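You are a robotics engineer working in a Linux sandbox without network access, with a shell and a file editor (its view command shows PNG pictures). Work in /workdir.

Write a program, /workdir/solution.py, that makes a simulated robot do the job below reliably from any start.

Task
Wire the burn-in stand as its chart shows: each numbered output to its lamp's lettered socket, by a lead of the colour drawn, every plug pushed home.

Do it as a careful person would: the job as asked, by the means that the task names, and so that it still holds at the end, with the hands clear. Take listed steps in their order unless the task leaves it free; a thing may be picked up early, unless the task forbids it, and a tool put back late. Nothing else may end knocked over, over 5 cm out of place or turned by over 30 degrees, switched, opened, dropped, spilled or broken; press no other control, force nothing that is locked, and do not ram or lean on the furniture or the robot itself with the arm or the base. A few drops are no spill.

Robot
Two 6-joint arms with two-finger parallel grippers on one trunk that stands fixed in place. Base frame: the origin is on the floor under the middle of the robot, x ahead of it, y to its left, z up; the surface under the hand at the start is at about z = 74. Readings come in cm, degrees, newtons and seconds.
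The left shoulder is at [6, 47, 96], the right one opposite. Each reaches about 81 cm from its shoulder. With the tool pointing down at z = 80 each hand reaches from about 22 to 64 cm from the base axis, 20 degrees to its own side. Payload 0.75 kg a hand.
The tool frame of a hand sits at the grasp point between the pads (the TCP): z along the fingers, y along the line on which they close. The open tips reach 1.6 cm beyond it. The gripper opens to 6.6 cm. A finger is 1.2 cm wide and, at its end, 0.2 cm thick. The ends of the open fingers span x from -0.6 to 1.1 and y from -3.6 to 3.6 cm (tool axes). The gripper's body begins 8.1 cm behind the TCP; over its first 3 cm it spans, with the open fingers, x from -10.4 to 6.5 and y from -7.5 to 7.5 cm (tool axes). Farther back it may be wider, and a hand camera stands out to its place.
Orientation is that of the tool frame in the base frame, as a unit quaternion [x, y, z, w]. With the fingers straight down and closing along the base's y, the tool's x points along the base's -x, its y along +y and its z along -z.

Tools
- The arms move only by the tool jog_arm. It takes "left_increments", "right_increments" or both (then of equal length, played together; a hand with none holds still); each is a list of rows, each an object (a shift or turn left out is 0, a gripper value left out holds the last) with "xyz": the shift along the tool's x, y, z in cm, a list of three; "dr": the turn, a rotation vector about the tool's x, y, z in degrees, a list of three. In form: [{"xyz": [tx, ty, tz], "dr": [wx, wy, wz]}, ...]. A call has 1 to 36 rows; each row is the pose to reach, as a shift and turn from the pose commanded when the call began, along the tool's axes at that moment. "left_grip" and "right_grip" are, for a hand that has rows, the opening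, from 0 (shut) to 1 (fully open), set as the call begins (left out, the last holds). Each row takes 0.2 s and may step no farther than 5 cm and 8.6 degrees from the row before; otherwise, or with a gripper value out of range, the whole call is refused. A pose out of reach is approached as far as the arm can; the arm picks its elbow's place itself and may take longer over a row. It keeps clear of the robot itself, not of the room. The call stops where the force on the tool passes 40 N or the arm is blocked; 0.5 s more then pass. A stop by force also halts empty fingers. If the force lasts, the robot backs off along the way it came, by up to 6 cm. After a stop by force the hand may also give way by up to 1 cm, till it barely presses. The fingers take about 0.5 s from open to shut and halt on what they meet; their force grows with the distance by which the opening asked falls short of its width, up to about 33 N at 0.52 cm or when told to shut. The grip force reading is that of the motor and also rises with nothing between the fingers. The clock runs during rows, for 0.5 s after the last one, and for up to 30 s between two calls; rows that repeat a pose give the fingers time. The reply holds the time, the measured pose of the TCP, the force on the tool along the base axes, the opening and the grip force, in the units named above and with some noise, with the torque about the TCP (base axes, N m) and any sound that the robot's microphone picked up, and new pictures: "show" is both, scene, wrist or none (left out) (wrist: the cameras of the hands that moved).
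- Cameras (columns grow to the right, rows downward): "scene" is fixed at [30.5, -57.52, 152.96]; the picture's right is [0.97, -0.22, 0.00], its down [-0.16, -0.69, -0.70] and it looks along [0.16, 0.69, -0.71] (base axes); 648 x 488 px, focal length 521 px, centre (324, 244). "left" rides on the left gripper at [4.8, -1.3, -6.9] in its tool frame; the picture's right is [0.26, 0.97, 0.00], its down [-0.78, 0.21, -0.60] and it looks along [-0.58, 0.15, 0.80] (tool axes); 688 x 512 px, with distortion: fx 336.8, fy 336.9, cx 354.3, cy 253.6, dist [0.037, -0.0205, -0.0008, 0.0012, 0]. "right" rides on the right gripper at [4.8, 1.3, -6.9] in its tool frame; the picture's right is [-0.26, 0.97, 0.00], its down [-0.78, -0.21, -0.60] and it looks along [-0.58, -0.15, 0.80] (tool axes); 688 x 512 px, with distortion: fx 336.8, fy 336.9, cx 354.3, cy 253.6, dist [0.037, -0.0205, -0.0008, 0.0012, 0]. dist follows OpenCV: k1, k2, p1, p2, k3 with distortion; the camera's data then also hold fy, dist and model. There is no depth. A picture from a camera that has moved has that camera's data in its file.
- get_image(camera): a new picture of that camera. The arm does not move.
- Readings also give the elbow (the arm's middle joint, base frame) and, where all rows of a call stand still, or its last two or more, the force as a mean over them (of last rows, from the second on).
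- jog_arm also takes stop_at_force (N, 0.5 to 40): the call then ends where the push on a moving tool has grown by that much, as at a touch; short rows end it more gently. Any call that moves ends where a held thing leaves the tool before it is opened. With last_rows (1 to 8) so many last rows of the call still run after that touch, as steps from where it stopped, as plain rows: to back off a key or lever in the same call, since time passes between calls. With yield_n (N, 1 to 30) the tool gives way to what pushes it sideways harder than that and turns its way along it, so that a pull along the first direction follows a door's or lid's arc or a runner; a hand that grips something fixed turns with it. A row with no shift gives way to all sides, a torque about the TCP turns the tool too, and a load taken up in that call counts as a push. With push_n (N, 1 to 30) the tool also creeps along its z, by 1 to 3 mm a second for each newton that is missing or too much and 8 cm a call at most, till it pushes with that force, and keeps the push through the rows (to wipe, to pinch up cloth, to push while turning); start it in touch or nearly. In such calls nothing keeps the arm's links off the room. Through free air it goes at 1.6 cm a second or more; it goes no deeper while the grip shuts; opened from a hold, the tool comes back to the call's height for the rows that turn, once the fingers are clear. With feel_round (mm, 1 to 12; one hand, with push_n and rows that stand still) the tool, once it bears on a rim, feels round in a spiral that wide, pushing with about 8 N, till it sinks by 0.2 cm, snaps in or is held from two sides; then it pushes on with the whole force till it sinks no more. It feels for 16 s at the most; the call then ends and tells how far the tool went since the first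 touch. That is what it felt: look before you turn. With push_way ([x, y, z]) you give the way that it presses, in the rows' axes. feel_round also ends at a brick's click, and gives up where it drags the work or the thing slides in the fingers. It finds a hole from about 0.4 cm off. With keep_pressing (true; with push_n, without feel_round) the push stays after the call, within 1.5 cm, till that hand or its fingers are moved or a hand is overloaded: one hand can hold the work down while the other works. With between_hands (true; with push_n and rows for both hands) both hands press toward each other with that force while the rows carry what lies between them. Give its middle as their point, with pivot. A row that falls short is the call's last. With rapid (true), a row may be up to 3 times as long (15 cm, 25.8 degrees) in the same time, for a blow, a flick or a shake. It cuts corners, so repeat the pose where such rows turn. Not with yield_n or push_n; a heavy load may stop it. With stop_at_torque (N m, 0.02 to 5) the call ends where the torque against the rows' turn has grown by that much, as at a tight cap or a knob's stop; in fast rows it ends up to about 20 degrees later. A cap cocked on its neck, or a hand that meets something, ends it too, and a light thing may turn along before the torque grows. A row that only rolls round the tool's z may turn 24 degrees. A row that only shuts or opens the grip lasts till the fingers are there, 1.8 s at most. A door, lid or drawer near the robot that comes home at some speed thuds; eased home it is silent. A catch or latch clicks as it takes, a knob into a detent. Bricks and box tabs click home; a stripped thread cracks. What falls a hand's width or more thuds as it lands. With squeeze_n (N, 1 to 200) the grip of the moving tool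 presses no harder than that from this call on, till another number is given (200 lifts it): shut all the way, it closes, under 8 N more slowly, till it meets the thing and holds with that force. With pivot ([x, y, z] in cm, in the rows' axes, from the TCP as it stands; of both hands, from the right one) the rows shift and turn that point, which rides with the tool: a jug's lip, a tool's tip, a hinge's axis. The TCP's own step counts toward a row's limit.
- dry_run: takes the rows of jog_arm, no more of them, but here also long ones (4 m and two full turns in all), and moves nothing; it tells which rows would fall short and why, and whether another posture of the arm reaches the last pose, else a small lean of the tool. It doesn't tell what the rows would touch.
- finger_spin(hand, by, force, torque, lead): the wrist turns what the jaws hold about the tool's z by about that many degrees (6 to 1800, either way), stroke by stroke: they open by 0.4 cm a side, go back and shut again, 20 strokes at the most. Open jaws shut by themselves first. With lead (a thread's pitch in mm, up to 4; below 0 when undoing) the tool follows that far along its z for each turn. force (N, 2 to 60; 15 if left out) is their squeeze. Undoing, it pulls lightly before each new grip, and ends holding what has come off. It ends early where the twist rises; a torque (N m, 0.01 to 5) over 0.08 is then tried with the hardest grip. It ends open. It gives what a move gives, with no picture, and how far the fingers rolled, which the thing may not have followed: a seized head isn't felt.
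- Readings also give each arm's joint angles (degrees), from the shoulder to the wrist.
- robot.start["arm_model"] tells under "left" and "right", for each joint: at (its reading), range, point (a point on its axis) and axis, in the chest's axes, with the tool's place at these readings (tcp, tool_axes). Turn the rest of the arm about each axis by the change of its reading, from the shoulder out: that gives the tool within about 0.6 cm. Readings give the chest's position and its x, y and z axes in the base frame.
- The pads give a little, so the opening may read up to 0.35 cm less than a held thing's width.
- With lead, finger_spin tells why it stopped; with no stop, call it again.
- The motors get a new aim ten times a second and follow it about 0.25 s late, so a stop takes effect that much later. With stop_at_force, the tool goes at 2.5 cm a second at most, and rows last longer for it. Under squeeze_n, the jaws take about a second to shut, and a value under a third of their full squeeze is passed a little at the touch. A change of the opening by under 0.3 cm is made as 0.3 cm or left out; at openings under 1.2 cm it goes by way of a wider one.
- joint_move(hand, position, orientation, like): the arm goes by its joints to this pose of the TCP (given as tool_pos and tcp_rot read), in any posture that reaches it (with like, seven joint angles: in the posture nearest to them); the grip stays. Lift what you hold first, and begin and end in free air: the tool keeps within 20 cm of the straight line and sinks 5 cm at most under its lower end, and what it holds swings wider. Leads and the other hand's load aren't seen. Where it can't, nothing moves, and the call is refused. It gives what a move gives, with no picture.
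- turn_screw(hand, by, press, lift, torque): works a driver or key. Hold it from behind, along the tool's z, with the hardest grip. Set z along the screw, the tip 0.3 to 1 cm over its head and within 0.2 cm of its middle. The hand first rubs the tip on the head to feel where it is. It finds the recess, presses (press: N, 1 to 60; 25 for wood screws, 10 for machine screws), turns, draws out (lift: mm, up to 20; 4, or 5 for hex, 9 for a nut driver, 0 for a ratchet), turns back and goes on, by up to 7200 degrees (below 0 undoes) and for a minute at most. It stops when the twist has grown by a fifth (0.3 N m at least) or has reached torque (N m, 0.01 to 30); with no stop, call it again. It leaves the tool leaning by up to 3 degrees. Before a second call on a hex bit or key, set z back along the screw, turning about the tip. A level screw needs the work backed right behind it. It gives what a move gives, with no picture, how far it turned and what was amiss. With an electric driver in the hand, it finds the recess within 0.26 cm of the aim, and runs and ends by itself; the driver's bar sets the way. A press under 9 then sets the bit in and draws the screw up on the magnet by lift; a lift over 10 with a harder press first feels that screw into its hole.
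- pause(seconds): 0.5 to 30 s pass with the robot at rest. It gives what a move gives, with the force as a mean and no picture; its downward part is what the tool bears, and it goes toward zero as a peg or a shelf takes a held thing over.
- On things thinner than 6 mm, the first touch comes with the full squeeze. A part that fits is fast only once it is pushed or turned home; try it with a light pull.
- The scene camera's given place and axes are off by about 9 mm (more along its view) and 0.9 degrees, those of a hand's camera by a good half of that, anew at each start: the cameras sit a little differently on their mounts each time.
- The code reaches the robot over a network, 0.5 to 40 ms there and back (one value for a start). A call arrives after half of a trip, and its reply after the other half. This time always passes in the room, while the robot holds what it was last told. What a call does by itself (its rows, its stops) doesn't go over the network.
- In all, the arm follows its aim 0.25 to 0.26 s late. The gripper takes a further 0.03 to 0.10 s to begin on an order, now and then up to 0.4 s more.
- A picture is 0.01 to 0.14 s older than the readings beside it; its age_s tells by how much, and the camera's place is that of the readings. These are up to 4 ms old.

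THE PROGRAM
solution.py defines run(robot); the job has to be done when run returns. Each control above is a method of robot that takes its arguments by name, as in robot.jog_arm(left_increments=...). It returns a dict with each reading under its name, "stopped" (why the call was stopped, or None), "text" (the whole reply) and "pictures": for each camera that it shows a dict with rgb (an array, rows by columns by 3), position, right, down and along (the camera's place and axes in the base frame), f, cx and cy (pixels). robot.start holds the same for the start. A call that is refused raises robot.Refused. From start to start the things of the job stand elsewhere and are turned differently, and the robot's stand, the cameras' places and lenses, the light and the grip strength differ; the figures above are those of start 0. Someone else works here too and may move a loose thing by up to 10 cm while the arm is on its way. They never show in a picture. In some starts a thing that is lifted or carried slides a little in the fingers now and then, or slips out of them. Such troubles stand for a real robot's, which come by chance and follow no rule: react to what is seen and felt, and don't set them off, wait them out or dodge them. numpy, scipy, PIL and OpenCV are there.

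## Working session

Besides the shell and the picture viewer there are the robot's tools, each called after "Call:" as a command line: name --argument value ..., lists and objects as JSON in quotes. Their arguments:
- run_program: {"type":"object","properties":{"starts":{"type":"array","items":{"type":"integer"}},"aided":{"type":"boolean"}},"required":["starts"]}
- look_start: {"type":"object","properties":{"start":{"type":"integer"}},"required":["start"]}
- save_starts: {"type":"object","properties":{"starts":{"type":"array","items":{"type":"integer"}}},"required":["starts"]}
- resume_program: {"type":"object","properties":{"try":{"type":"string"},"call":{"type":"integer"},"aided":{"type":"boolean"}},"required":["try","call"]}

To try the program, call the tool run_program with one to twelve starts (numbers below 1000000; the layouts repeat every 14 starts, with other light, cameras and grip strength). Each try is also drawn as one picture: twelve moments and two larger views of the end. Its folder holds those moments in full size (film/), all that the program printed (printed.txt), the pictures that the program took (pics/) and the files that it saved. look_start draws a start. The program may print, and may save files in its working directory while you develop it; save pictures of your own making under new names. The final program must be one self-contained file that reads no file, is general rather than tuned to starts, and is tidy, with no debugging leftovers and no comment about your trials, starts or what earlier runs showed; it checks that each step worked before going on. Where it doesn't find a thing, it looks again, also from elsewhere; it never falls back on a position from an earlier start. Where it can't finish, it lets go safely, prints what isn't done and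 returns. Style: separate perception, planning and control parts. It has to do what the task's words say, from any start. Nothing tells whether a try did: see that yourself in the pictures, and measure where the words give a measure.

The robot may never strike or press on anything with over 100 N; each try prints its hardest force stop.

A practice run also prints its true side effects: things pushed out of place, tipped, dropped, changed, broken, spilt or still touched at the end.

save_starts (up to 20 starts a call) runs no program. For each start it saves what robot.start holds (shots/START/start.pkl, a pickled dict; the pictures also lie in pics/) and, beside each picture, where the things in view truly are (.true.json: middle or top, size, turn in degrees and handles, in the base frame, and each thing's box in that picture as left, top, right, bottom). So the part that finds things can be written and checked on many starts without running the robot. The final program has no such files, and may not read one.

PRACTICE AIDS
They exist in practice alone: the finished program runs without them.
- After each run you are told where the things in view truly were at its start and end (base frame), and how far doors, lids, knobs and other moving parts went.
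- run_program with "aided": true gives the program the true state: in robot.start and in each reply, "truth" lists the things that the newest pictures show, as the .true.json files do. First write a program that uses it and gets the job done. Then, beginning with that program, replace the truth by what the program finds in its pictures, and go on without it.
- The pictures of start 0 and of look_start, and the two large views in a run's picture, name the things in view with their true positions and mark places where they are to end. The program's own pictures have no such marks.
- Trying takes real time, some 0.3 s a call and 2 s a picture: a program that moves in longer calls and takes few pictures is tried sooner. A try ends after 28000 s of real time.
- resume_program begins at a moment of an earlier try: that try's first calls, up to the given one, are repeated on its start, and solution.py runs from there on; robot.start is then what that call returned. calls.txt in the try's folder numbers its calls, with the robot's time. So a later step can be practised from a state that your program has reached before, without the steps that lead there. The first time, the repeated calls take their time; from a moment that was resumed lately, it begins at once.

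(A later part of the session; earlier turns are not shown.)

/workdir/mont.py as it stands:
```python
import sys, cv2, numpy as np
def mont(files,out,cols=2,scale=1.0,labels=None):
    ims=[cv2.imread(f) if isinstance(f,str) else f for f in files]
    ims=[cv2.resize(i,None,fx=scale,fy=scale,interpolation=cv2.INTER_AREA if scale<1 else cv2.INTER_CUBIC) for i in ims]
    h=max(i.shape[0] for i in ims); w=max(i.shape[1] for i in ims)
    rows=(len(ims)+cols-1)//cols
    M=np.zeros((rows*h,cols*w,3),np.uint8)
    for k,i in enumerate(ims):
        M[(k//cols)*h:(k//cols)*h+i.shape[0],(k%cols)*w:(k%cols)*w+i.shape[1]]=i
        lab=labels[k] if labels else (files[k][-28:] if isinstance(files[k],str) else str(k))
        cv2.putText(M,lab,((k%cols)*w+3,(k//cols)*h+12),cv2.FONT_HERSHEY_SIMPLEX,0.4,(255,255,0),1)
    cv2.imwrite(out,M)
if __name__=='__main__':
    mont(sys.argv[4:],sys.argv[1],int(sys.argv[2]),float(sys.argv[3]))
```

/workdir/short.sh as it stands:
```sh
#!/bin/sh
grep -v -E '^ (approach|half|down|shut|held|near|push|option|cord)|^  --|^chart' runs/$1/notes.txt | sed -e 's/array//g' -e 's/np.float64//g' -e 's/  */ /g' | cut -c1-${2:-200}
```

Call:
run_program --starts '[0,1,2,3,4,5,6,7]' --aided true

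```text
start 0: the program ran to its end; ended at 2534 s after 1020 calls; force stops 0; side effects: none; picture: runs/011_start0/film.png
truly, at the start (base frame, cm): red lead middle [30.0, 19.2, 74.3]; red plug middle [39.2, 21.5, 74.6], turned -90.0 degrees; red plug middle [39.2, 16.9, 74.6], turned -90.0 degrees; yellow lead middle [26.1, 29.4, 74.3]; yellow plug middle [35.5, 31.0, 74.6], turned -94.0 degrees; yellow plug middle [35.2, 26.4, 74.6], turned -94.0 degrees; yellow lead middle [29.3, -17.2, 74.4]; yellow plug middle [38.4, -14.8, 74.7], turned -90.0 degrees; yellow plug middle [38.7, -19.5, 74.6], turned -91.0 degrees; red lead middle [28.6, 37.7, 74.3]; red plug middle [35.4, 44.4, 74.6], turned -59.0 degrees; red plug middle [37.7, 40.5, 74.6], turned -59.0 degrees; yellow lead middle [35.9, 14.0, 74.3]; yellow plug middle [45.5, 15.9, 74.6], turned -102.0 degrees; yellow plug middle [44.6, 11.4, 74.6], turned -102.0 degrees; red lead middle [33.3, 1.1, 74.3]
truly, at the end (base frame, cm): red lead middle [44.9, 0.5, 78.7]; red plug middle [49.2, 10.7, 77.0], turned -89.0 degrees; red plug middle [55.2, -7.3, 82.8], turned -90.0 degrees; yellow lead middle [45.1, 36.4, 77.6]; yellow plug middle [55.2, 37.8, 82.8], turned -92.0 degrees; yellow plug middle [49.2, 28.8, 77.0], turned -90.0 degrees; yellow lead middle [43.9, -18.6, 79.2]; yellow plug middle [55.2, -16.2, 82.8], turned -91.0 degrees; yellow plug middle [49.2, -25.3, 77.0], turned -90.0 degrees; red lead middle [45.1, 27.2, 78.3]; red plug middle [49.2, 37.7, 77.0], turned -89.0 degrees; red plug middle [55.2, 19.8, 82.8], turned -90.0 degrees; yellow lead middle [44.5, 26.9, 78.8]; yellow plug middle [55.2, 28.7, 82.8], turned -90.0 degrees; yellow plug middle [49.2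, 19.8, 77.0], turned -90.0 degrees; red lead middle [44.9, 0.2, 77.5]
0 lines open

start 1: the program ran to its end; ended at 2308 s after 921 calls; force stops 0; side effects: none; picture: runs/011_start1/film.png
truly, at the start (base frame, cm): red lead middle [31.7, 24.8, 74.3]; red plug middle [41.5, 23.3, 74.6], turned -127.0 degrees; red plug middle [38.7, 19.6, 74.6], turned -127.0 degrees; yellow lead middle [28.9, 30.2, 74.3]; yellow plug middle [38.3, 32.1, 74.6], turned -93.0 degrees; yellow plug middle [38.1, 27.5, 74.6], turned -93.0 degrees; yellow lead middle [32.8, -20.6, 74.3]; yellow plug middle [41.8, -17.2, 74.6], turned -83.0 degrees; yellow plug middle [42.3, -21.8, 74.6], turned -83.0 degrees; red lead middle [37.5, 45.6, 74.3]; red plug middle [46.9, 44.3, 74.6], turned -112.0 degrees; red plug middle [45.2, 40.0, 74.6], turned -112.0 degrees; yellow lead middle [28.6, 14.1, 74.3]; yellow plug middle [38.0, 15.3, 74.6], turned -96.0 degrees; yellow plug middle [37.5, 10.8, 74.6], turned -96.0 degrees; red lead middle [36.1, 6.8, 74.3]
truly, at the end (base frame, cm): red lead middle [45.0, 0.1, 78.8]; red plug middle [49.2, 10.7, 77.0], turned -89.0 degrees; red plug middle [55.1, -7.3, 82.8], turned -90.0 degrees; yellow lead middle [44.4, 35.5, 80.1]; yellow plug middle [55.1, 37.8, 82.8], turned -91.0 degrees; yellow plug middle [49.1, 28.8, 77.0], turned 106.0 degrees; yellow lead middle [45.0, -17.7, 77.5]; yellow plug middle [55.1, -16.2, 82.8], turned -91.0 degrees; yellow plug middle [49.1, -25.2, 77.0], turned -90.0 degrees; red lead middle [45.1, 27.0, 78.5]; red plug middle [49.1, 37.7, 77.1], turned -38.0 degrees; red plug middle [55.1, 19.7, 82.8], turned -90.0 degrees; yellow lead middle [44.4, 27.3, 78.8]; yellow plug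 middle [55.1, 28.7, 82.8], turned -89.0 degrees; yellow plug middle [49.1, 19.7, 77.0], turned -90.0 degrees; red lead middle [44.9, 0.4, 77.6]
0 lines open

start 2: the program ran to its end; ended at 3640 s after 1177 calls; force stops 0; side effects: none; picture: runs/011_start2/film.png
truly, at the start (base frame, cm): red lead middle [27.9, 20.6, 74.6]; red plug middle [37.5, 20.4, 74.8], turned -103.0 degrees; red plug middle [36.0, 15.8, 74.6], turned -107.0 degrees; yellow lead middle [34.3, 26.0, 74.4]; yellow plug middle [42.5, 31.1, 74.6], turned -70.0 degrees; yellow plug middle [43.6, 26.6, 74.6], turned -72.0 degrees; yellow lead middle [32.7, -21.8, 74.3]; yellow plug middle [40.7, -16.9, 74.6], turned -73.0 degrees; yellow plug middle [42.3, -21.2, 74.6], turned -77.0 degrees; red lead middle [27.8, 34.3, 74.3]; red plug middle [35.1, 40.3, 74.6], turned -65.0 degrees; red plug middle [37.1, 36.2, 74.6], turned -65.0 degrees; yellow lead middle [36.2, 20.3, 74.4]; yellow plug middle [45.4, 21.4, 74.7], turned -99.0 degrees; yellow plug middle [45.4, 16.8, 74.6], turned -98.0 degrees; red lead middle [36.3, 12.0, 74.3]
truly, at the end (base frame, cm): red lead middle [44.9, 27.6, 78.8]; red plug middle [49.2, 37.7, 77.0], turned -89.0 degrees; red plug middle [55.2, 19.8, 82.8], turned -91.0 degrees; yellow lead middle [45.1, 36.5, 78.0]; yellow plug middle [55.1, 37.8, 82.8], turned -92.0 degrees; yellow plug middle [49.2, 28.8, 77.0], turned 102.0 degrees; yellow lead middle [44.0, -18.6, 78.8]; yellow plug middle [55.2, -16.3, 82.8], turned -90.0 degrees; yellow plug middle [49.2, -25.2, 77.0], turned -90.0 degrees; red lead middle [27.5, 34.4, 74.3]; red plug middle [35.0, 40.4, 74.6], turned -63.0 degrees; red plug middle [35.0, 38.5, 74.6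], turned -43.0 degrees; yellow lead middle [44.0, 26.5, 78.8]; yellow plug middle [55.2, 28.8, 82.9], turned -90.0 degrees; yellow plug middle [49.2, 19.8, 77.0], turned -90.0 degrees; red lead middle [45.2, 0.4, 78.0]
1 lines open

start 3: the program ran to its end; ended at 4354 s after 1592 calls; force stops 0; side effects: none; picture: runs/011_start3/film.png
truly, at the start (base frame, cm): red lead middle [33.3, 16.0, 74.4]; red plug middle [40.4, 22.3, 74.6], turned -63.0 degrees; red plug middle [42.6, 18.3, 74.6], turned -62.0 degrees; yellow lead middle [29.1, 33.6, 74.3]; yellow plug middle [38.3, 31.4, 74.6], turned -117.0 degrees; yellow plug middle [36.2, 27.3, 74.6], turned -117.0 degrees; yellow lead middle [30.5, -16.2, 74.5]; yellow plug middle [40.0, -15.9, 74.6], turned -104.0 degrees; yellow plug middle [38.8, -21.2, 74.8], turned -109.0 degrees; red lead middle [26.6, 42.1, 74.3]; red plug middle [36.2, 41.8, 74.6], turned -106.0 degrees; red plug middle [34.9, 37.4, 74.6], turned -106.0 degrees; yellow lead middle [33.1, 11.9, 74.4]; yellow plug middle [42.3, 13.7, 74.7], turned -94.0 degrees; yellow plug middle [42.3, 9.1, 74.6], turned -93.0 degrees; red lead middle [27.5, -0.9, 74.5]
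truly, at the end (base frame, cm): red lead middle [44.8, 0.5, 79.1]; red plug middle [55.2, -7.2, 82.8], turned 90.0 degrees; red plug middle [49.2, 10.7, 77.0], turned 91.0 degrees; yellow lead middle [45.0, 36.4, 77.7]; yellow plug middle [55.2, 37.8, 82.8], turned -91.0 degrees; yellow plug middle [49.2, 28.8, 77.0], turned -90.0 degrees; yellow lead middle [45.1, -17.7, 77.4]; yellow plug middle [55.2, -16.2, 82.8], turned -92.0 degrees; yellow plug middle [49.2, -25.2, 77.0], turned -91.0 degrees; red lead middle [44.8, 27.5, 78.8]; red plug middle [49.2, 37.7, 77.0], turned -90.0 degrees; red plug middle [55.2, 19.8, 82.8], turned -90.0 degrees; yellow lead middle [44.4, 26.7, 77.8]; yellow plug middle [55.2, 28.7, 82.8], turned -89.0 degrees; yellow plug middle [49.2, 19.8, 77.0], turned -92.0 degrees; red lead middle [37.2, -6.7, 75.7]
1 lines open

start 4: the program crashed; ended at 86 s after 37 calls; force stops 0; side effects: none; picture: runs/011_start4/film.png
truly, at the start (base frame, cm): red lead middle [28.1, 23.9, 74.3]; red plug middle [37.6, 23.2, 74.6], turned -108.0 degrees; red plug middle [36.2, 18.9, 74.6], turned -108.0 degrees; yellow lead middle [33.3, 29.8, 74.3]; yellow plug middle [41.9, 34.0, 74.6], turned -78.0 degrees; yellow plug middle [42.8, 29.5, 74.6], turned -78.0 degrees; yellow lead middle [32.0, -18.5, 74.3]; yellow plug middle [41.1, -15.7, 74.6], turned -87.0 degrees; yellow plug middle [41.3, -20.3, 74.6], turned -87.0 degrees; red lead middle [34.6, 37.2, 74.3]; red plug middle [42.3, 42.8, 74.6], turned -68.0 degrees; red plug middle [44.0, 38.5, 74.6], turned -68.0 degrees; yellow lead middle [35.9, 9.3, 74.3]; yellow plug middle [44.2, 13.3, 74.6], turned -73.0 degrees; yellow plug middle [45.6, 8.9, 74.6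], turned -73.0 degrees; red lead middle [27.7, 4.2, 74.4]
truly, at the end (base frame, cm): red lead middle [28.1, 23.9, 74.3]; red plug middle [37.6, 23.2, 74.6], turned -108.0 degrees; red plug middle [36.2, 18.9, 74.6], turned -108.0 degrees; yellow lead middle [33.3, 29.8, 74.3]; yellow plug middle [41.9, 34.0, 74.6], turned -78.0 degrees; yellow plug middle [42.8, 29.5, 74.6], turned -78.0 degrees; yellow lead middle [32.0, -18.5, 74.3]; yellow plug middle [41.1, -15.7, 74.6], turned -87.0 degrees; yellow plug middle [41.3, -20.3, 74.6], turned -87.0 degrees; red lead middle [34.6, 37.2, 74.3]; red plug middle [42.3, 42.8, 74.6], turned -68.0 degrees; red plug middle [44.0, 38.5, 74.6], turned -68.0 degrees; yellow lead middle [35.9, 9.3, 74.3]; yellow plug middle [44.2, 13.3, 74.6], turned -73.0 degrees; yellow plug middle [45.6, 8.9, 74.6], turned -73.0 degrees; red lead middle [27.7, 4.2, 74.4]
Traceback (most recent call last):
  File "solution.py", line 1710, in run
    Job(robot).work()
    ~~~~~~~~~~~~~~~^^
  File "solution.py", line 1687, in work
    self.see()
    ~~~~~~~~^^
  File "solution.py", line 1498, in see
    if self.read_table(views):
       ~~~~~~~~~~~~~~~^^^^^^^
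  File "solution.py", line 1477, in read_table
    counts = [2 * sum(line[2] == colour for line in self.chart) for colour in range(len(COLOURS))]
                                                    ^^^^^^^^^^
TypeError: 'NoneType' object is not iterable

start 5: the program ran to its end; ended at 3821 s after 1268 calls; force stops 0; side effects: none; picture: runs/011_start5/film.png
truly, at the start (base frame, cm): red lead middle [26.0, 19.7, 74.3]; red plug middle [35.5, 21.1, 74.6], turned -96.0 degrees; red plug middle [35.0, 16.5, 74.6], turned -96.0 degrees; yellow lead middle [30.4, 30.8, 75.6]; yellow plug middle [39.1, 32.2, 74.6], turned -109.0 degrees; yellow plug middle [37.6, 27.8, 74.6], turned -109.0 degrees; yellow lead middle [35.7, -17.1, 74.3]; yellow plug middle [44.9, -14.7, 74.6], turned -90.0 degrees; yellow plug middle [45.0, -19.3, 74.6], turned -90.0 degrees; red lead middle [23.7, 32.9, 74.3]; red plug middle [30.2, 39.8, 74.6], turned -57.0 degrees; red plug middle [32.7, 36.0, 74.7], turned -58.0 degrees; yellow lead middle [27.9, 8.3, 74.3]; yellow plug middle [36.5, 12.4, 74.6], turned -79.0 degrees; yellow plug middle [37.4, 7.9, 74.6], turned -79.0 degrees; red lead middle [36.5, 6.0, 74.3]
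truly, at the end (base frame, cm): red lead middle [44.1, -0.6, 78.3]; red plug middle [55.2, 1.8, 82.8], turned -90.0 degrees; red plug middle [49.2, -7.2, 77.0], turned -90.0 degrees; yellow lead middle [46.6, 35.7, 78.7]; yellow plug middle [55.1, 37.8, 82.8], turned -90.0 degrees; yellow plug middle [49.2, 28.8, 77.0], turned -90.0 degrees; yellow lead middle [45.1, -17.7, 77.5]; yellow plug middle [55.2, -16.2, 82.8], turned -91.0 degrees; yellow plug middle [49.2, -25.2, 77.0], turned -91.0 degrees; red lead middle [45.1, 27.4, 78.3]; red plug middle [49.2, 37.8, 77.0], turned -90.0 degrees; red plug middle [55.2, 19.8, 82.8], turned -91.0 degrees; yellow lead middle [43.9, 26.4, 79.2]; yellow plug middle [55.2, 28.8, 82.8], turned -90.0 degrees; yellow plug middle [49.2, 19.7, 77.0], turned -89.0 degrees; red lead middle [45.2, 0.1, 79.7]
0 lines open

start 6: the program ran to its end; ended at 2912 s after 1077 calls; force stops 0; side effects: none; picture: runs/011_start6/film.png
truly, at the start (base frame, cm): red lead middle [30.0, 10.2, 74.3]; red plug middle [39.2, 8.0, 74.6], turned -119.0 degrees; red plug middle [37.1, 3.9, 74.6], turned -118.0 degrees; yellow lead middle [27.3, 16.1, 74.4]; yellow plug middle [36.9, 16.7, 74.6], turned -98.0 degrees; yellow plug middle [36.0, 12.2, 74.7], turned -101.0 degrees; yellow lead middle [34.9, -34.7, 74.4]; yellow plug middle [44.9, -31.9, 74.6], turned -86.0 degrees; yellow plug middle [43.3, -36.5, 74.6], turned -81.0 degrees; red lead middle [36.3, 24.8, 74.3]; red plug middle [42.2, 32.3, 74.6], turned -53.0 degrees; red plug middle [45.0, 28.6, 74.6], turned -53.0 degrees; yellow lead middle [34.5, 1.7, 74.3]; yellow plug middle [44.1, -0.1, 74.6], turned -121.0 degrees; yellow plug middle [41.7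, -4.1, 74.6], turned -121.0 degrees; red lead middle [35.7, -18.7, 74.4]
truly, at the end (base frame, cm): red lead middle [45.0, -14.7, 78.2]; red plug middle [49.2, -4.3, 77.0], turned -89.0 degrees; red plug middle [55.2, -22.2, 82.8], turned -91.0 degrees; yellow lead middle [44.4, 20.4, 77.7]; yellow plug middle [55.0, 22.7, 82.9], turned -90.0 degrees; yellow plug middle [49.1, 13.8, 77.1], turned -90.0 degrees; yellow lead middle [43.6, -34.6, 79.7]; yellow plug middle [55.1, -31.3, 82.9], turned -90.0 degrees; yellow plug middle [49.1, -40.3, 77.0], turned -88.0 degrees; red lead middle [45.2, 12.6, 78.2]; red plug middle [49.2, 22.7, 77.0], turned -90.0 degrees; red plug middle [55.2, 4.8, 82.8], turned -92.0 degrees; yellow lead middle [43.9, 11.2, 79.1]; yellow plug middle [55.1, 13.7, 82.8], turned -90.0 degrees; yellow plug middle [49.2, 4.8, 77.1], turned -90.0 degrees; red lead middle [45.0, -14.7, 77.5]
0 lines open

start 7: the program ran to its end; ended at 4038 s after 1536 calls; force stops 0; side effects: none; picture: runs/011_start7/film.png
truly, at the start (base frame, cm): red lead middle [29.3, 23.5, 74.4]; red plug middle [38.4, 20.7, 74.6], turned -122.0 degrees; red plug middle [36.0, 16.6, 74.7], turned -124.0 degrees; yellow lead middle [32.7, 33.5, 74.3]; yellow plug middle [42.2, 32.8, 74.6], turned -108.0 degrees; yellow plug middle [40.7, 28.4, 74.6], turned -108.0 degrees; yellow lead middle [28.3, -22.3, 74.3]; yellow plug middle [36.5, -17.4, 74.6], turned -73.0 degrees; yellow plug middle [37.8, -21.8, 74.6], turned -73.0 degrees; red lead middle [32.5, 44.7, 74.3]; red plug middle [42.1, 44.8, 74.6], turned -103.0 degrees; red plug middle [41.0, 40.3, 74.6], turned -103.0 degrees; yellow lead middle [34.0, 16.0, 74.3];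 yellow plug middle [43.4, 15.1, 74.6], turned -112.0 degrees; yellow plug middle [41.9, 10.7, 74.6], turned -110.0 degrees; red lead middle [31.5, 5.1, 74.3]
truly, at the end (base frame, cm): red lead middle [37.4, 11.2, 75.3]; red plug middle [36.2, 0.3, 74.6], turned 11.0 degrees; red plug middle [49.2, 10.8, 77.0], turned 90.0 degrees; yellow lead middle [44.9, 36.4, 77.7]; yellow plug middle [55.1, 37.8, 82.8], turned -92.0 degrees; yellow plug middle [49.2, 28.8, 77.0], turned -91.0 degrees; yellow lead middle [45.1, -17.7, 77.6]; yellow plug middle [55.2, -16.2, 82.8], turned -91.0 degrees; yellow plug middle [49.2, -25.2, 77.0], turned -90.0 degrees; red lead middle [44.8, 27.7, 78.5]; red plug middle [49.2, 37.8, 77.0], turned -90.0 degrees; red plug middle [55.2, 19.8, 82.8], turned -90.0 degrees; yellow lead middle [44.3, 26.7, 77.8]; yellow plug middle [55.2, 28.8, 82.7], turned -90.0 degrees; yellow plug middle [49.1, 19.8, 77.0], turned -91.0 degrees; red lead middle [45.0, 0.7, 77.7]
1 lines open
```

```bash
cd /workdir
cp -r src old/src_011; cat runs/011_start4/notes.txt | cut -c1-250; for s in 2; do echo == $s; ./short.sh 011_start$s 170; done
```

```text
calibrated [9, 6, 3, 3, 7, 8, 5, 3, 7, 4, 0, 0, 0, 0, 5, 0, 4, 0] [0, 1, 2, 3, 4, 5, 6, 7] [48.86  5.18 77.12 -1.41] 1.0638667712452405
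chart None
  -- t 85.8 38 cpu 4.488048827
== 2
calibrated [9, 7, 4, 4, 6, 7, 6, 5, 7, 8, 3, 0, 5, 5, 7, 5, 6, 5] [0, 1, 2, 3, 4, 5, 6, 7] [50.96 6.91 76.94 0.75] 0.37849470655806994
survey 38 14 seated 0 of 0 loose r41 r37 y32 y27c y22cc r21 y17 r16 r13 r9 y-3 y-8 y-16c y-21c r-27 r-30 [] t 86.6
MOVE (1, 0, 1) y [42.65 31.68 74.6 ] 20 -> (1, 0) left hold [ 0. -28. 0.] roll 0 grip 0 cost 0.0 down [0. 0.] call 38
survey 74 14 seated 1 of 1 loose r41 r37 y26 y23Tc r21 y17 r16 r13 r9 y-3 y-8 y-16c y-21c r-27 r-30 [] t 175.7
MOVE (1, 0, 1) y [44.35 26.03 74.59] 23 -> (0, 1) left hold [ 0. -28. 0.] roll 0 grip 3 cost 2.4 down [0. 0.] call 74
 failed: the plug can't be pushed home as it is held
SETBACK the plug can't be pushed home as it is held 88
survey 103 14 seated 1 of 1 loose r41 r37T y30?inf y29c y26 r26 y18c r16 r13 r9 y-3 y-8 y-16c y-21c r-27 r-30 [] t 262.9
NO LOOK left [40. 3.29 94.94] None
survey 117 27 seated 1 of 1 loose r41 r37T y31?inf y29 y26 r26 y18c r16 r13 r9 y-3 y-8 y-16c y-21c r-27 r-30 [] t 316.9
MOVE (1, 0, 1) y [43.13 29.26 74.83] -15 -> ('Tow', ([38.16, 33.1 , 75.49]), ([38.16, 40.1 , 74.59]), -93) left hold [ 0. -8. 0.] roll 0.0 grip cord cost 5.0 down [0. 0.]
survey 142 14 seated 1 of 1 loose r41?inf y36 y32T r26 y18c r16 r13 r9 y-3 y-8 y-16c y-21c r-27 r-30 [] t 397.1
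NO LOOK left [40. 3.29 94.94] None
survey 156 27 seated 1 of 1 loose r41?inf y36 y32T r26 y18c r16 r13 r9 y-4 y-8 y-16c y-21c r-27 r-30 [] t 448.6
MOVE (1, 0, 1) y [39.1 35.76 74.86] -72 -> (0, 1) left hold [ 0. -28. 0.] roll 0 grip 0 cost 0.0 down [0. 0.] call 156
survey 192 14 seated 2 of 2 loose r41?inf y32T r25 y18c r16 r13 r9 y-3 y-8 y-16c y-21c r-27 r-30 [] t 548.0
NO LOOK left [40. 3.29 94.94] None
survey 206 27 seated 2 of 2 loose r41?inf y32T r25 y18c r16 r13 r9 y-4 y-8 y-16c y-21c r-27 r-30 [] t 599.1
MOVE (0, 2, 0) r [39.76 25.49 74.63] 2 -> (0, 0) left hold [ 0. -22. 0.] roll 0 grip 6 cost 1.6 down [ 0. -3.] call 206
survey 241 14 seated 3 of 3 loose r41?inf y32T y18 r17 r13T r9 y-3 y-8 y-16c y-21c r-27 r-30 [] t 696.8
NO LOOK left [40. 3.29 94.94] None
survey 255 27 seated 3 of 3 loose r41?inf y32T y18 r17 r13T r9 y-3 y-8 y-16c y-21c r-27 r-30 [] t 748.3
MOVE (0, 2, 0) r [37.58 16.64 74.82] -77 -> (1, 2) left hold [ 0. -28. 0.] roll 0 grip 0 cost 0.0 down [0. 0.] call 255
survey 290 14 seated 4 of 4 loose r41?inf y32T y18 r13 r9 y-4 y-8 y-16c y-21c r-27 r-30 [] t 846.2
NO LOOK left [40. 3.29 94.94] None
survey 304 27 seated 4 of 4 loose r41?inf y32T y18 r13 r9 y-4 y-8 y-16c y-21c r-27 r-30 [] t 897.0
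MOVE (6, 7, 0) r [ 42.61 -27.11 74.61] -35 -> (0, 6) right hold [ 0. -28. 0.] roll 0 grip 0 cost 0.0 down [0. 0.] call 304
survey 340 14 seated 5 of 5 loose r41?inf y32T y18 r13 r9 y-3 y-8 y-16T y-21T r-30 [] t 994.3
NO LOOK left [40. 3.29 94.94] None
survey 354 27 seated 5 of 5 loose r41?inf y32T y18 r13 r9 y-4 y-8 y-16T y-21T r-30 [] t 1046.7
MOVE (6, 7, 0) r [ 39.33 -30.28 74.51] -63 -> (1, 7) right hold [ 0. -28. 0.] roll 0 grip 0 cost 0.0 down [0. 0.] call 354
survey 389 14 seated 6 of 6 loose r41?inf y32T y18 r13 r9 y-4 y-8 y-16 y-21T [] t 1144.5
NO LOOK left [40. 3.29 94.94] None
survey 403 27 seated 6 of 6 loose r41?inf y32T y18 r13 r9 y-4 y-8 y-16 y-21T [] t 1197.3
MOVE (2, 1, 1) y [45.91 17.67 74.67] -56 -> ('Tow', ([33.62, 30.6 , 74.59]), ([23.62, 30.6 , 74.59]), 79) left hold [ 0. -8. 0.] roll 0.0 grip cord cost 5.0 down [0. 0.] 
 REACH 411 ["left hand out of reach, approached as far as the arm can: row 8 (row 8: the arm would meet the robot's body; short by 1.6 cm and 0.0 degrees)"]
SETBACK the arm was stopped on its way 414
survey 430 14 seated 6 of 6 loose r41?inf y33 y22 r13 r9 y-3 y-8 y-16 y-21T [] t 1277.5
NO LOOK left [40. 3.29 94.94] None
survey 444 27 seated 6 of 6 loose r41?inf y33 y22 r13 r9 y-3 y-8 y-16 y-21T [] t 1329.0
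MOVE (2, 1, 1) y [40.9 21.91 74.63] -26 -> (0, 2) left hold [ 0. -28. 0.] roll 0 grip 0 cost 1.4 down [0. 0.] call 444
survey 479 14 seated 7 of 7 loose r41?inf y33 r13 r9 y-3 y-8 y-16 y-21T [] t 1426.3
NO LOOK left [40. 3.29 94.94] None
survey 493 27 seated 7 of 7 loose r41?inf y33 r13 r9 y-3 y-8 y-16 y-21T [] t 1478.3
MOVE (2, 1, 1) y [39.86 32.89 74.66] 35 -> ('Tow', ([34.58, 28.31, 74.59]), ([30.58, 28.31, 74.59]), 57) left hold [ 0. -8. 0.] roll 0.0 grip cord cost 5.0 down [0. 0.] c
survey 518 14 seated 7 of 7 loose r41?inf y32 r13 r9 y-3 y-8 y-16 y-21T [] t 1550.2
NO LOOK left [40. 3.29 94.94] None
survey 532 27 seated 7 of 7 loose r41?inf y32 r13 r9 y-3 y-8 y-16 y-21T [] t 1601.5
MOVE (2, 1, 1) y [33.62 31.83 74.79] 69 -> (1, 1) left hold [ 0. -28. 0.] roll 0 grip 0 cost 0.0 down [0. 0.] call 532
survey 567 14 seated 8 of 8 loose r41?inf r13 r9 y-3 y-8 y-16 y-21T [] t 1701.0
NO LOOK left [40. 3.29 94.94] None
survey 581 27 seated 8 of 8 loose r41?inf r13 r9 y-4 y-8 y-16 y-21T [] t 1751.8
MOVE (7, 6, 1) y [ 43.18 -20.58 74.61] 15 -> ('Tow', ([ 30.44, -24.92, 74.59]), ([ 21.78, -29.92, 74.59]), 10) right hold [ 13. -0. 180.] roll 0.0 grip cord cost 5.0 down
survey 609 14 seated 8 of 8 loose r41?inf r13 r9 y-4 y-8 y-20 y-25 [] t 1842.3
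NO LOOK left [40. 3.29 94.94] None
survey 623 27 seated 8 of 8 loose r41?inf r13 r9 y-4 y-8 y-20 y-25 [] t 1892.6
MOVE (7, 6, 1) y [ 34.55 -24.92 74.63] 24 -> (0, 7) right hold [ 0. -28. 0.] roll 0 grip 0 cost 0.5 down [ 0. -3.] call 623
survey 663 14 seated 9 of 9 loose r41?inf r13 r9 y-4 y-8 y-20 [] t 1998.9
NO LOOK left [40. 3.29 94.94] None
survey 677 27 seated 9 of 9 loose r41?inf r13 r9 y-4 y-8 y-20 [] t 2051.2
MOVE (7, 6, 1) y [ 34.62 -19.87 74.79] 81 -> (1, 6) right hold [ 0. -28. 0.] roll 0 grip 0 cost 0.0 down [0. 0.] call 677
survey 713 14 seated 10 of 10 loose r41?inf r13 r9 y-4 y-8 [] t 2149.0
NO LOOK left [40. 3.29 94.94] None
survey 727 27 seated 10 of 10 loose r41?inf r13 r9 y-4 y-8 [] t 2201.4
MOVE (3, 5, 0) r [46.37 13.33 74.63] -13 -> (0, 3) left hold [ 0. -28. 0.] roll 0 grip 0 cost 0.0 down [0. 0.] call 727
survey 767 14 seated 11 of 11 loose r41?inf r9 y-3 y-8 [] t 2297.6
NO LOOK left [40. 3.29 94.94] None
survey 781 27 seated 11 of 11 loose r41?inf r9 y-3 y-8 [] t 2347.9
MOVE (3, 5, 0) r [45.49 8.64 74.7 ] 2 -> ('Transfer', ([45.49, 8.64, 74.7 ]), ([42.96, -4.15, 74.69]), 0) left hold [ 0. -38. 0.] roll 0.0 grip 0 cost 3.9 down [0. 0.] ca
survey 807 14 seated 11 of 11 loose r41?inf y-3 r-4 y-8 [] t 2435.1
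NO LOOK left [40. 3.29 94.94] None
survey 821 27 seated 11 of 11 loose r41?inf y-3 r-4 y-8 [] t 2485.2
MOVE (3, 5, 0) r [43.05 -3.97 74.7 ] -50 -> ('Transfer', ([43.05, -3.97, 74.7 ]), ([36.96, 0.85, 74.69]), 0) left hold [ 0. -28. 0.] roll 0.0 grip 0 cost 3.0 down [0. 0.]
survey 847 14 seated 11 of 11 loose r41?inf r1 y-3 y-8 [] t 2567.4
NO LOOK left [40. 3.29 94.94] None
survey 861 27 seated 11 of 11 loose r41?inf r1 y-3 y-8 [] t 2617.8
MOVE (3, 5, 0) r [37.32 0.53 74.79] -36 -> ('Transfer', ([37.32, 0.53, 74.79]), ([42.96, 0.85, 74.69]), 30) right hold [ 0. -16. 0.] roll 0.0 grip 0 cost 3.8 down [0. 0.]
survey 888 14 seated 11 of 11 loose r41?inf r0 y-3 y-8 [] t 2699.6
NO LOOK left [40. 3.29 94.94] None
survey 902 27 seated 11 of 11 loose r41?inf r0 y-3 y-8 [] t 2751.1
MOVE (3, 5, 0) r [43.51 0.47 74.81] -4 -> (1, 5) right hold [ 0. -28. 0.] roll 0 grip 0 cost 0.0 down [0. 0.] call 902
survey 937 14 seated 12 of 12 loose r41?inf y-3 y-8 [] t 2843.1
NO LOOK left [40. 3.29 94.94] None
survey 951 27 seated 12 of 12 loose r41?inf y-3 y-8 [] t 2893.9
MOVE (4, 3, 1) y [39.32 -3.43 74.64] 16 -> ('Transfer', ([39.32, -3.43, 74.64]), ([39.96, 11.35, 74.69]), 30) right hold [ 0. -38. 0.] roll 0.0 grip 0 cost 3.4 down [0. 0
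survey 977 14 seated 12 of 12 loose r41?inf y11 y-7 [] t 2977.4
NO LOOK left [40. 3.29 94.94] None
survey 991 27 seated 12 of 12 loose r41?inf y11 y-7 [] t 3027.9
MOVE (4, 3, 1) y [41.4 -6.94 74.68] -40 -> (0, 4) left hold [ 0. -28. 0.] roll 0 grip 0 cost 0.0 down [0. 0.] call 991
survey 1027 14 seated 13 of 13 loose r41?inf y11 [] t 3125.1
NO LOOK left [40. 3.29 94.94] None
survey 1041 27 seated 13 of 13 loose r41?inf y11 [] t 3174.3
MOVE (4, 3, 1) y [40.19 10.84 74.66] 48 -> (1, 3) left hold [ 0. -28. 0.] roll 0 grip 0 cost 0.0 down [0. 0.] call 1041
survey 1076 14 seated 14 of 14 loose r41?inf [] t 3267.7
NO LOOK left [40. 3.29 94.94] None
survey 1090 27 seated 14 of 14 loose r41?inf [] t 3317.2
survey 1105 14 seated 14 of 14 loose r41?inf [] t 3368.6
NO LOOK left [40. 3.29 94.94] None
survey 1119 27 seated 14 of 14 loose r41?inf [] t 3417.9
survey 1134 14 seated 14 of 14 loose r41?inf [] t 3468.4
NO LOOK left [40. 3.29 94.94] None
survey 1148 27 seated 14 of 14 loose r41?inf [] t 3518.3
survey 1163 14 seated 14 of 14 loose r41?inf [] t 3571.3
NO LOOK left [40. 3.29 94.94] None
survey 1177 27 seated 14 of 14 loose r41?inf [] t 3621.6
```

```bash
cd /workdir && cat lib.py an14.py
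```

```text
import sys,pickle,time,glob
for f in sorted(glob.glob('/workdir/src/[a-z]_*.py')): exec(compile(open(f).read(),f,'exec'))
from mont import mont
np.set_printoptions(precision=2,suppress=True,linewidth=190)
def note(*a): print(*a)
def keep(*a): pass
class LazyView(HandView):
    def __init__(s,*a):
        global colour_maps
        real=colour_maps; colour_maps=lambda rgb:None
        super().__init__(*a); colour_maps=real; del s.maps
    def __getattr__(s,n):
        if n=='maps': s.maps=colour_maps(s.rgb); return s.maps
        raise AttributeError(n)
def kept(run,name): return [v for n,v in pickle.load(open(f'/workdir/runs/{run}/kept.pkl','rb')) if n==name]
def load(run):
    log=pickle.load(open(f'/workdir/runs/{run}/log.pkl','rb'))
    st=log[0][2]
    ch={s:Chain(st['arm_model'][s],pose(np.eye(3),[0,0,96])) for s in SIDES}
    V=[]
    files={c:iter(sorted(glob.glob(f'/workdir/runs/{run}/pics/*_{c}.png'),key=lambda f:int(f.split('/')[-1].split('_')[0]))) for c in ('left','right','scene')}
    for n,kw,r in log:
        for c,p in r.get('pictures',{}).items():
            if 'rgb' not in p: p['file']=next(files[c]); p['rgb']=cv2.imread(p['file'])[...,::-1]
    for i,(n,kw,r) in enumerate(log):
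        for s in SIDES:
            if s in r.get('pictures',{}) and n!='get_image':
                v=LazyView(r,s,ch[s]); v.call=i; v.reply=r; V.append(v)
    return log,ch,V
def loadcal(run):
    log,ch,V=load(run)
    C=Calibration(); C.place,C.errors=pickle.load(open(f'/workdir/runs/{run}/cal.pkl','rb')) if run<'008' else kept(run,'cal')[0]
    for v in V: C.aim(v)
    return log,ch,V,C
def true_tool(r,s,ch,C):
    q=np.array(r[s+'_joint angles'])[ch[s].used]
    return ch[s].forward(q+C.offsets(s))[0]@C.finger_shift(s)
def truths(log):
    T={}
    for n,kw,r in log:
        for t in r.get('truth',[]):
            if 'plug' in t['name']: T[tuple(np.round(t['centre'][:2],0))]=t
    return list(T.values())
def truth_frame(t):
    F=pose(plug_rotation(t['yaw']+90),t['centre']); F[2,3]=74.65
    return F@pose(position=[0.8,0,0])
def topdown(views,z,x0=18,x1=60,y0=-55,y1=55,s=10):
    xs=np.arange(x1,x0,-1/s); ys=np.arange(y1,y0,-1/s)
    G=np.zeros((len(xs),len(ys),3)); G[...,0]=xs[:,None]; G[...,1]=ys[None]; G[...,2]=z
    acc=np.zeros(G.shape); W=np.zeros(G.shape[:2])
    for v in views:
        w=v.sample(v.maps,G)[...,3]*(1/np.linalg.norm(G-v.pose[:3,3],axis=2))**6*1e8
        acc+=v.sample(v.rgb,G)*w[...,None]; W+=w
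    im=np.clip(1.3*acc/(W[...,None]+1e-9),0,255).astype(np.uint8)[...,::-1].copy()
    px=lambda p:(int(round((y1-p[1])*s)),int(round((x1-p[0])*s)))
    return im,px,G
def surveys(run,which=None,y0=-60,y1=55,s=8):
    log,ch,V,C=loadcal(run); ims=[]
    for k,(call,n,plugs) in enumerate(kept(run,'survey')):
        if which is not None and k not in which: continue
        S=[v for v in V if v.call<call][-n:]
        im,px,G=topdown(S,75,x0=18,x1=58,y0=y0,y1=y1,s=s)
        for c,F,q,sock,cord,doubt in plugs:
            cv2.arrowedLine(im,px(F[:3,3]),px(apply(F,[3,0,0])),(255,255,255) if cord is not None else (255,0,255),1)
            if cord is not None: cv2.polylines(im,[np.array([px(p) for p in cord])],False,(255,128,0),1)
        cv2.putText(im,f'call {call}',(30,12),0,0.4,(255,255,255))
        ims.append(im)
    return ims
def pics(run,calls,out='tmp/m.png',cols=3,scale=0.66,crop=None,gain=1.4):
    log,ch,V=load(run); W=[v for v in V if v.call in calls]
    ims=[np.clip(v.rgb[::-1,::-1,::-1]*gain,0,255).astype(np.uint8) for v in W] if crop is None else [np.clip(v.rgb[crop[0]:crop[1],crop[2]:crop[3]][::-1,::-1,::-1]*gain,0,255).astype(np.uint8) for v in W]
    mont(ims,out,cols,scale,[f'{v.call} {v.side}' for v in W])
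def leads(run,side):
    """per call: read angles, command angles, joint torque from wrench"""
    log=pickle.load(open(f'/workdir/runs/{run}/log.pkl','rb'))
    class Rb: start=log[0][2]
    A=Arm(Rb,side,Calibration()); cmd=A.chain.forward(A.read_angles)[0]; out=[]; ok=True
    for i,(n,kw,r) in enumerate(log[1:],1):
        if side+'_increments' not in kw: continue
        A.take(r); row=kw[side+'_increments'][-1]
        cmd=cmd@pose(turn(row['dr']),row['xyz'])
        if r['stopped']: cmd=A.chain.forward(A.read_angles)[0]; ok=True
        elif 'push_n' in kw: ok=False
        q=A.chain.solve(cmd,A.read_angles)
        if q is None or not ok: continue
        J=A.chain.jacobian(A.read_angles)[1]
        tau=(np.degrees(J[:3])/100).T@np.array(r[side+'_wrist_force'])+J[3:].T@np.array(r[side+'_wrist_torque'])
        out.append((i,A.read_angles.copy(),q,tau,r))
    return out
def leads2(run,side):
    log=pickle.load(open(f'/workdir/runs/{run}/log.pkl','rb'))
    ch=Chain(log[0][2]['arm_model'][side],pose(np.eye(3),[0,0,96]))
    def rd(r):
        coarse=np.array(r[side+'_joint angles'],float)[ch.used]; tool,J=ch.jacobian(coarse)
        w=np.r_[[100]*3,[20]*3]
        return coarse+np.linalg.lstsq(np.vstack([J*w[:,None],np.eye(6)/0.04]),np.r_[difference(read_tool(r,side),tool)*w,np.zeros(6)],rcond=None)[0]
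    cmd=ch.forward(rd(log[0][2]))[0]; out=[]; ok=True
    for i,(n,kw,r) in enumerate(log[1:],1):
        if n=='joint_move' and kw['hand']==side:
            cmd=pose(Rotation.from_quat(kw['orientation']).as_matrix(),kw['position']); ok=True
        elif side+'_increments' in kw:
            row=kw[side+'_increments'][-1]; cmd=cmd@pose(turn(row['dr']),row['xyz'])
        else: continue
        qr=rd(r)
        if r['stopped']: cmd=ch.forward(qr)[0]; ok=True
        elif 'push_n' in kw: ok=False
        q=ch.solve(cmd,qr)
        if q is None or not ok: continue
        J=ch.jacobian(qr)[1]
        tau=(np.degrees(J[:3])/100).T@np.array(r.get(side+'_mean force',r[side+'_wrist_force']))+J[3:].T@np.array(r[side+'_wrist_torque'])
        out.append((i,qr,q,tau,r))
    return out
def scatter(series,title='',w=440,h=300,lines=False):
    im=np.full((h,w,3),255,np.uint8); X=np.concatenate([s[0] for s in series]); Y=np.concatenate([s[1] for s in series])
    x0,x1,y0,y1=X.min(),X.max()+1e-9,Y.min(),Y.max()+1e-9
    px=lambda x,y:(int(40+(x-x0)/(x1-x0)*(w-55)),int(h-25-(y-y0)/(y1-y0)*(h-45)))
    for lo,hi,ax in((x0,x1,0),(y0,y1,1)):
        st=min([m*10.0**e for e in range(-3,4) for m in(1,2,5) if m*10.0**e>=(hi-lo)/8])
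        for v in np.arange(np.ceil(lo/st),np.floor(hi/st)+1)*st:
            a,b=(px(v,y0),px(v,y1)) if ax==0 else (px(x0,v),px(x1,v))
            cv2.line(im,a,b,(150,150,150) if abs(v)<1e-9 else (225,225,225)); cv2.putText(im,'%g'%round(v,4),(a[0]-10,h-8) if ax==0 else (2,a[1]+4),0,0.35,(0,0,0))
    cols=[(255,0,0),(0,0,255),(0,150,0),(200,0,200),(0,160,200),(120,120,0),(0,0,0),(130,130,130)]
    for k,(xs,ys) in enumerate(series):
        for x,y in zip(xs,ys): cv2.circle(im,px(x,y),2,cols[k%8],-1)
        if lines: cv2.polylines(im,[np.array([px(x,y) for x,y in zip(xs,ys)])],False,cols[k%8],1)
    cv2.putText(im,title,(45,12),0,0.45,(0,0,0)); return im
exec(open('lib.py').read())
def mkjob(run):
    log,ch,V,C=loadcal(run)
    class Rb: start=log[0][2]
    Rb.log=log
    J=Job(Rb); J.calibration.place,J.calibration.errors=C.place,C.errors
    J.chart=[(0, 2, 0), (1, 0, 1), (2, 1, 1), (3, 5, 0), (4, 3, 1), (5, 4, 0), (6, 7, 0), (7, 6, 1)]
    return J,V
def replay(J,V,rec):
    call,n,plugs=rec; W=[v for v in V if v.call<call][-n:]
    J.snapped={p[3]:next(l for l in J.chart if p[3] in line_sockets(l)) for p in plugs if p[3]}
    t=time.time(); ok=J.read_table(W); t1=time.time(); pl=J.plan(); 
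    return W,pl,ok,t1-t,time.time()-t1
def draw(J,W,pl,y0=-55,y1=55,s=7):
    im,px,G=topdown(W,75,x0=17,x1=58,y0=y0,y1=y1,s=s)
    for p in J.plugs:
        cv2.arrowedLine(im,px(p.centre),px(apply(p.frame,[3,0,0])),(255,0,255) if p.cord is None else (0,0,0) if p.trapped else (255,255,255),1)
        if p.cord is not None: cv2.polylines(im,[np.array([px(q) for q in p.cord])],False,(255,128,0),1)
    if pl:
        m=pl[0]; cv2.arrowedLine(im,px(m.frame[:3,3]),px(m.way[-1][:3,3]),(255,255,0),2)
        cv2.putText(im,f'{type(m).__name__} {m.socket} {m.arm.side} roll {m.roll} cost {m.cost:.1f}',(10,im.shape[0]-6),0,0.5,(255,255,255))
    return im
if __name__=='__main__':
  ims=[]
  for run,calls in (('010_start0',(38,521)),('010_start3',(38,422,503,674)),('010_start6',(38,463)),('010_start2',(38,116,324,646))):
    J,V=mkjob(run)
    for rec in kept(run,'survey'):
        if rec[0] in calls:
            W,pl,ok,a,b=replay(J,V,rec); print(run,rec[0],ok,round(a,1),round(b,1)); ims.append(draw(J,W,pl))
  mont(ims,'tmp/m.png',2,1.0)
```

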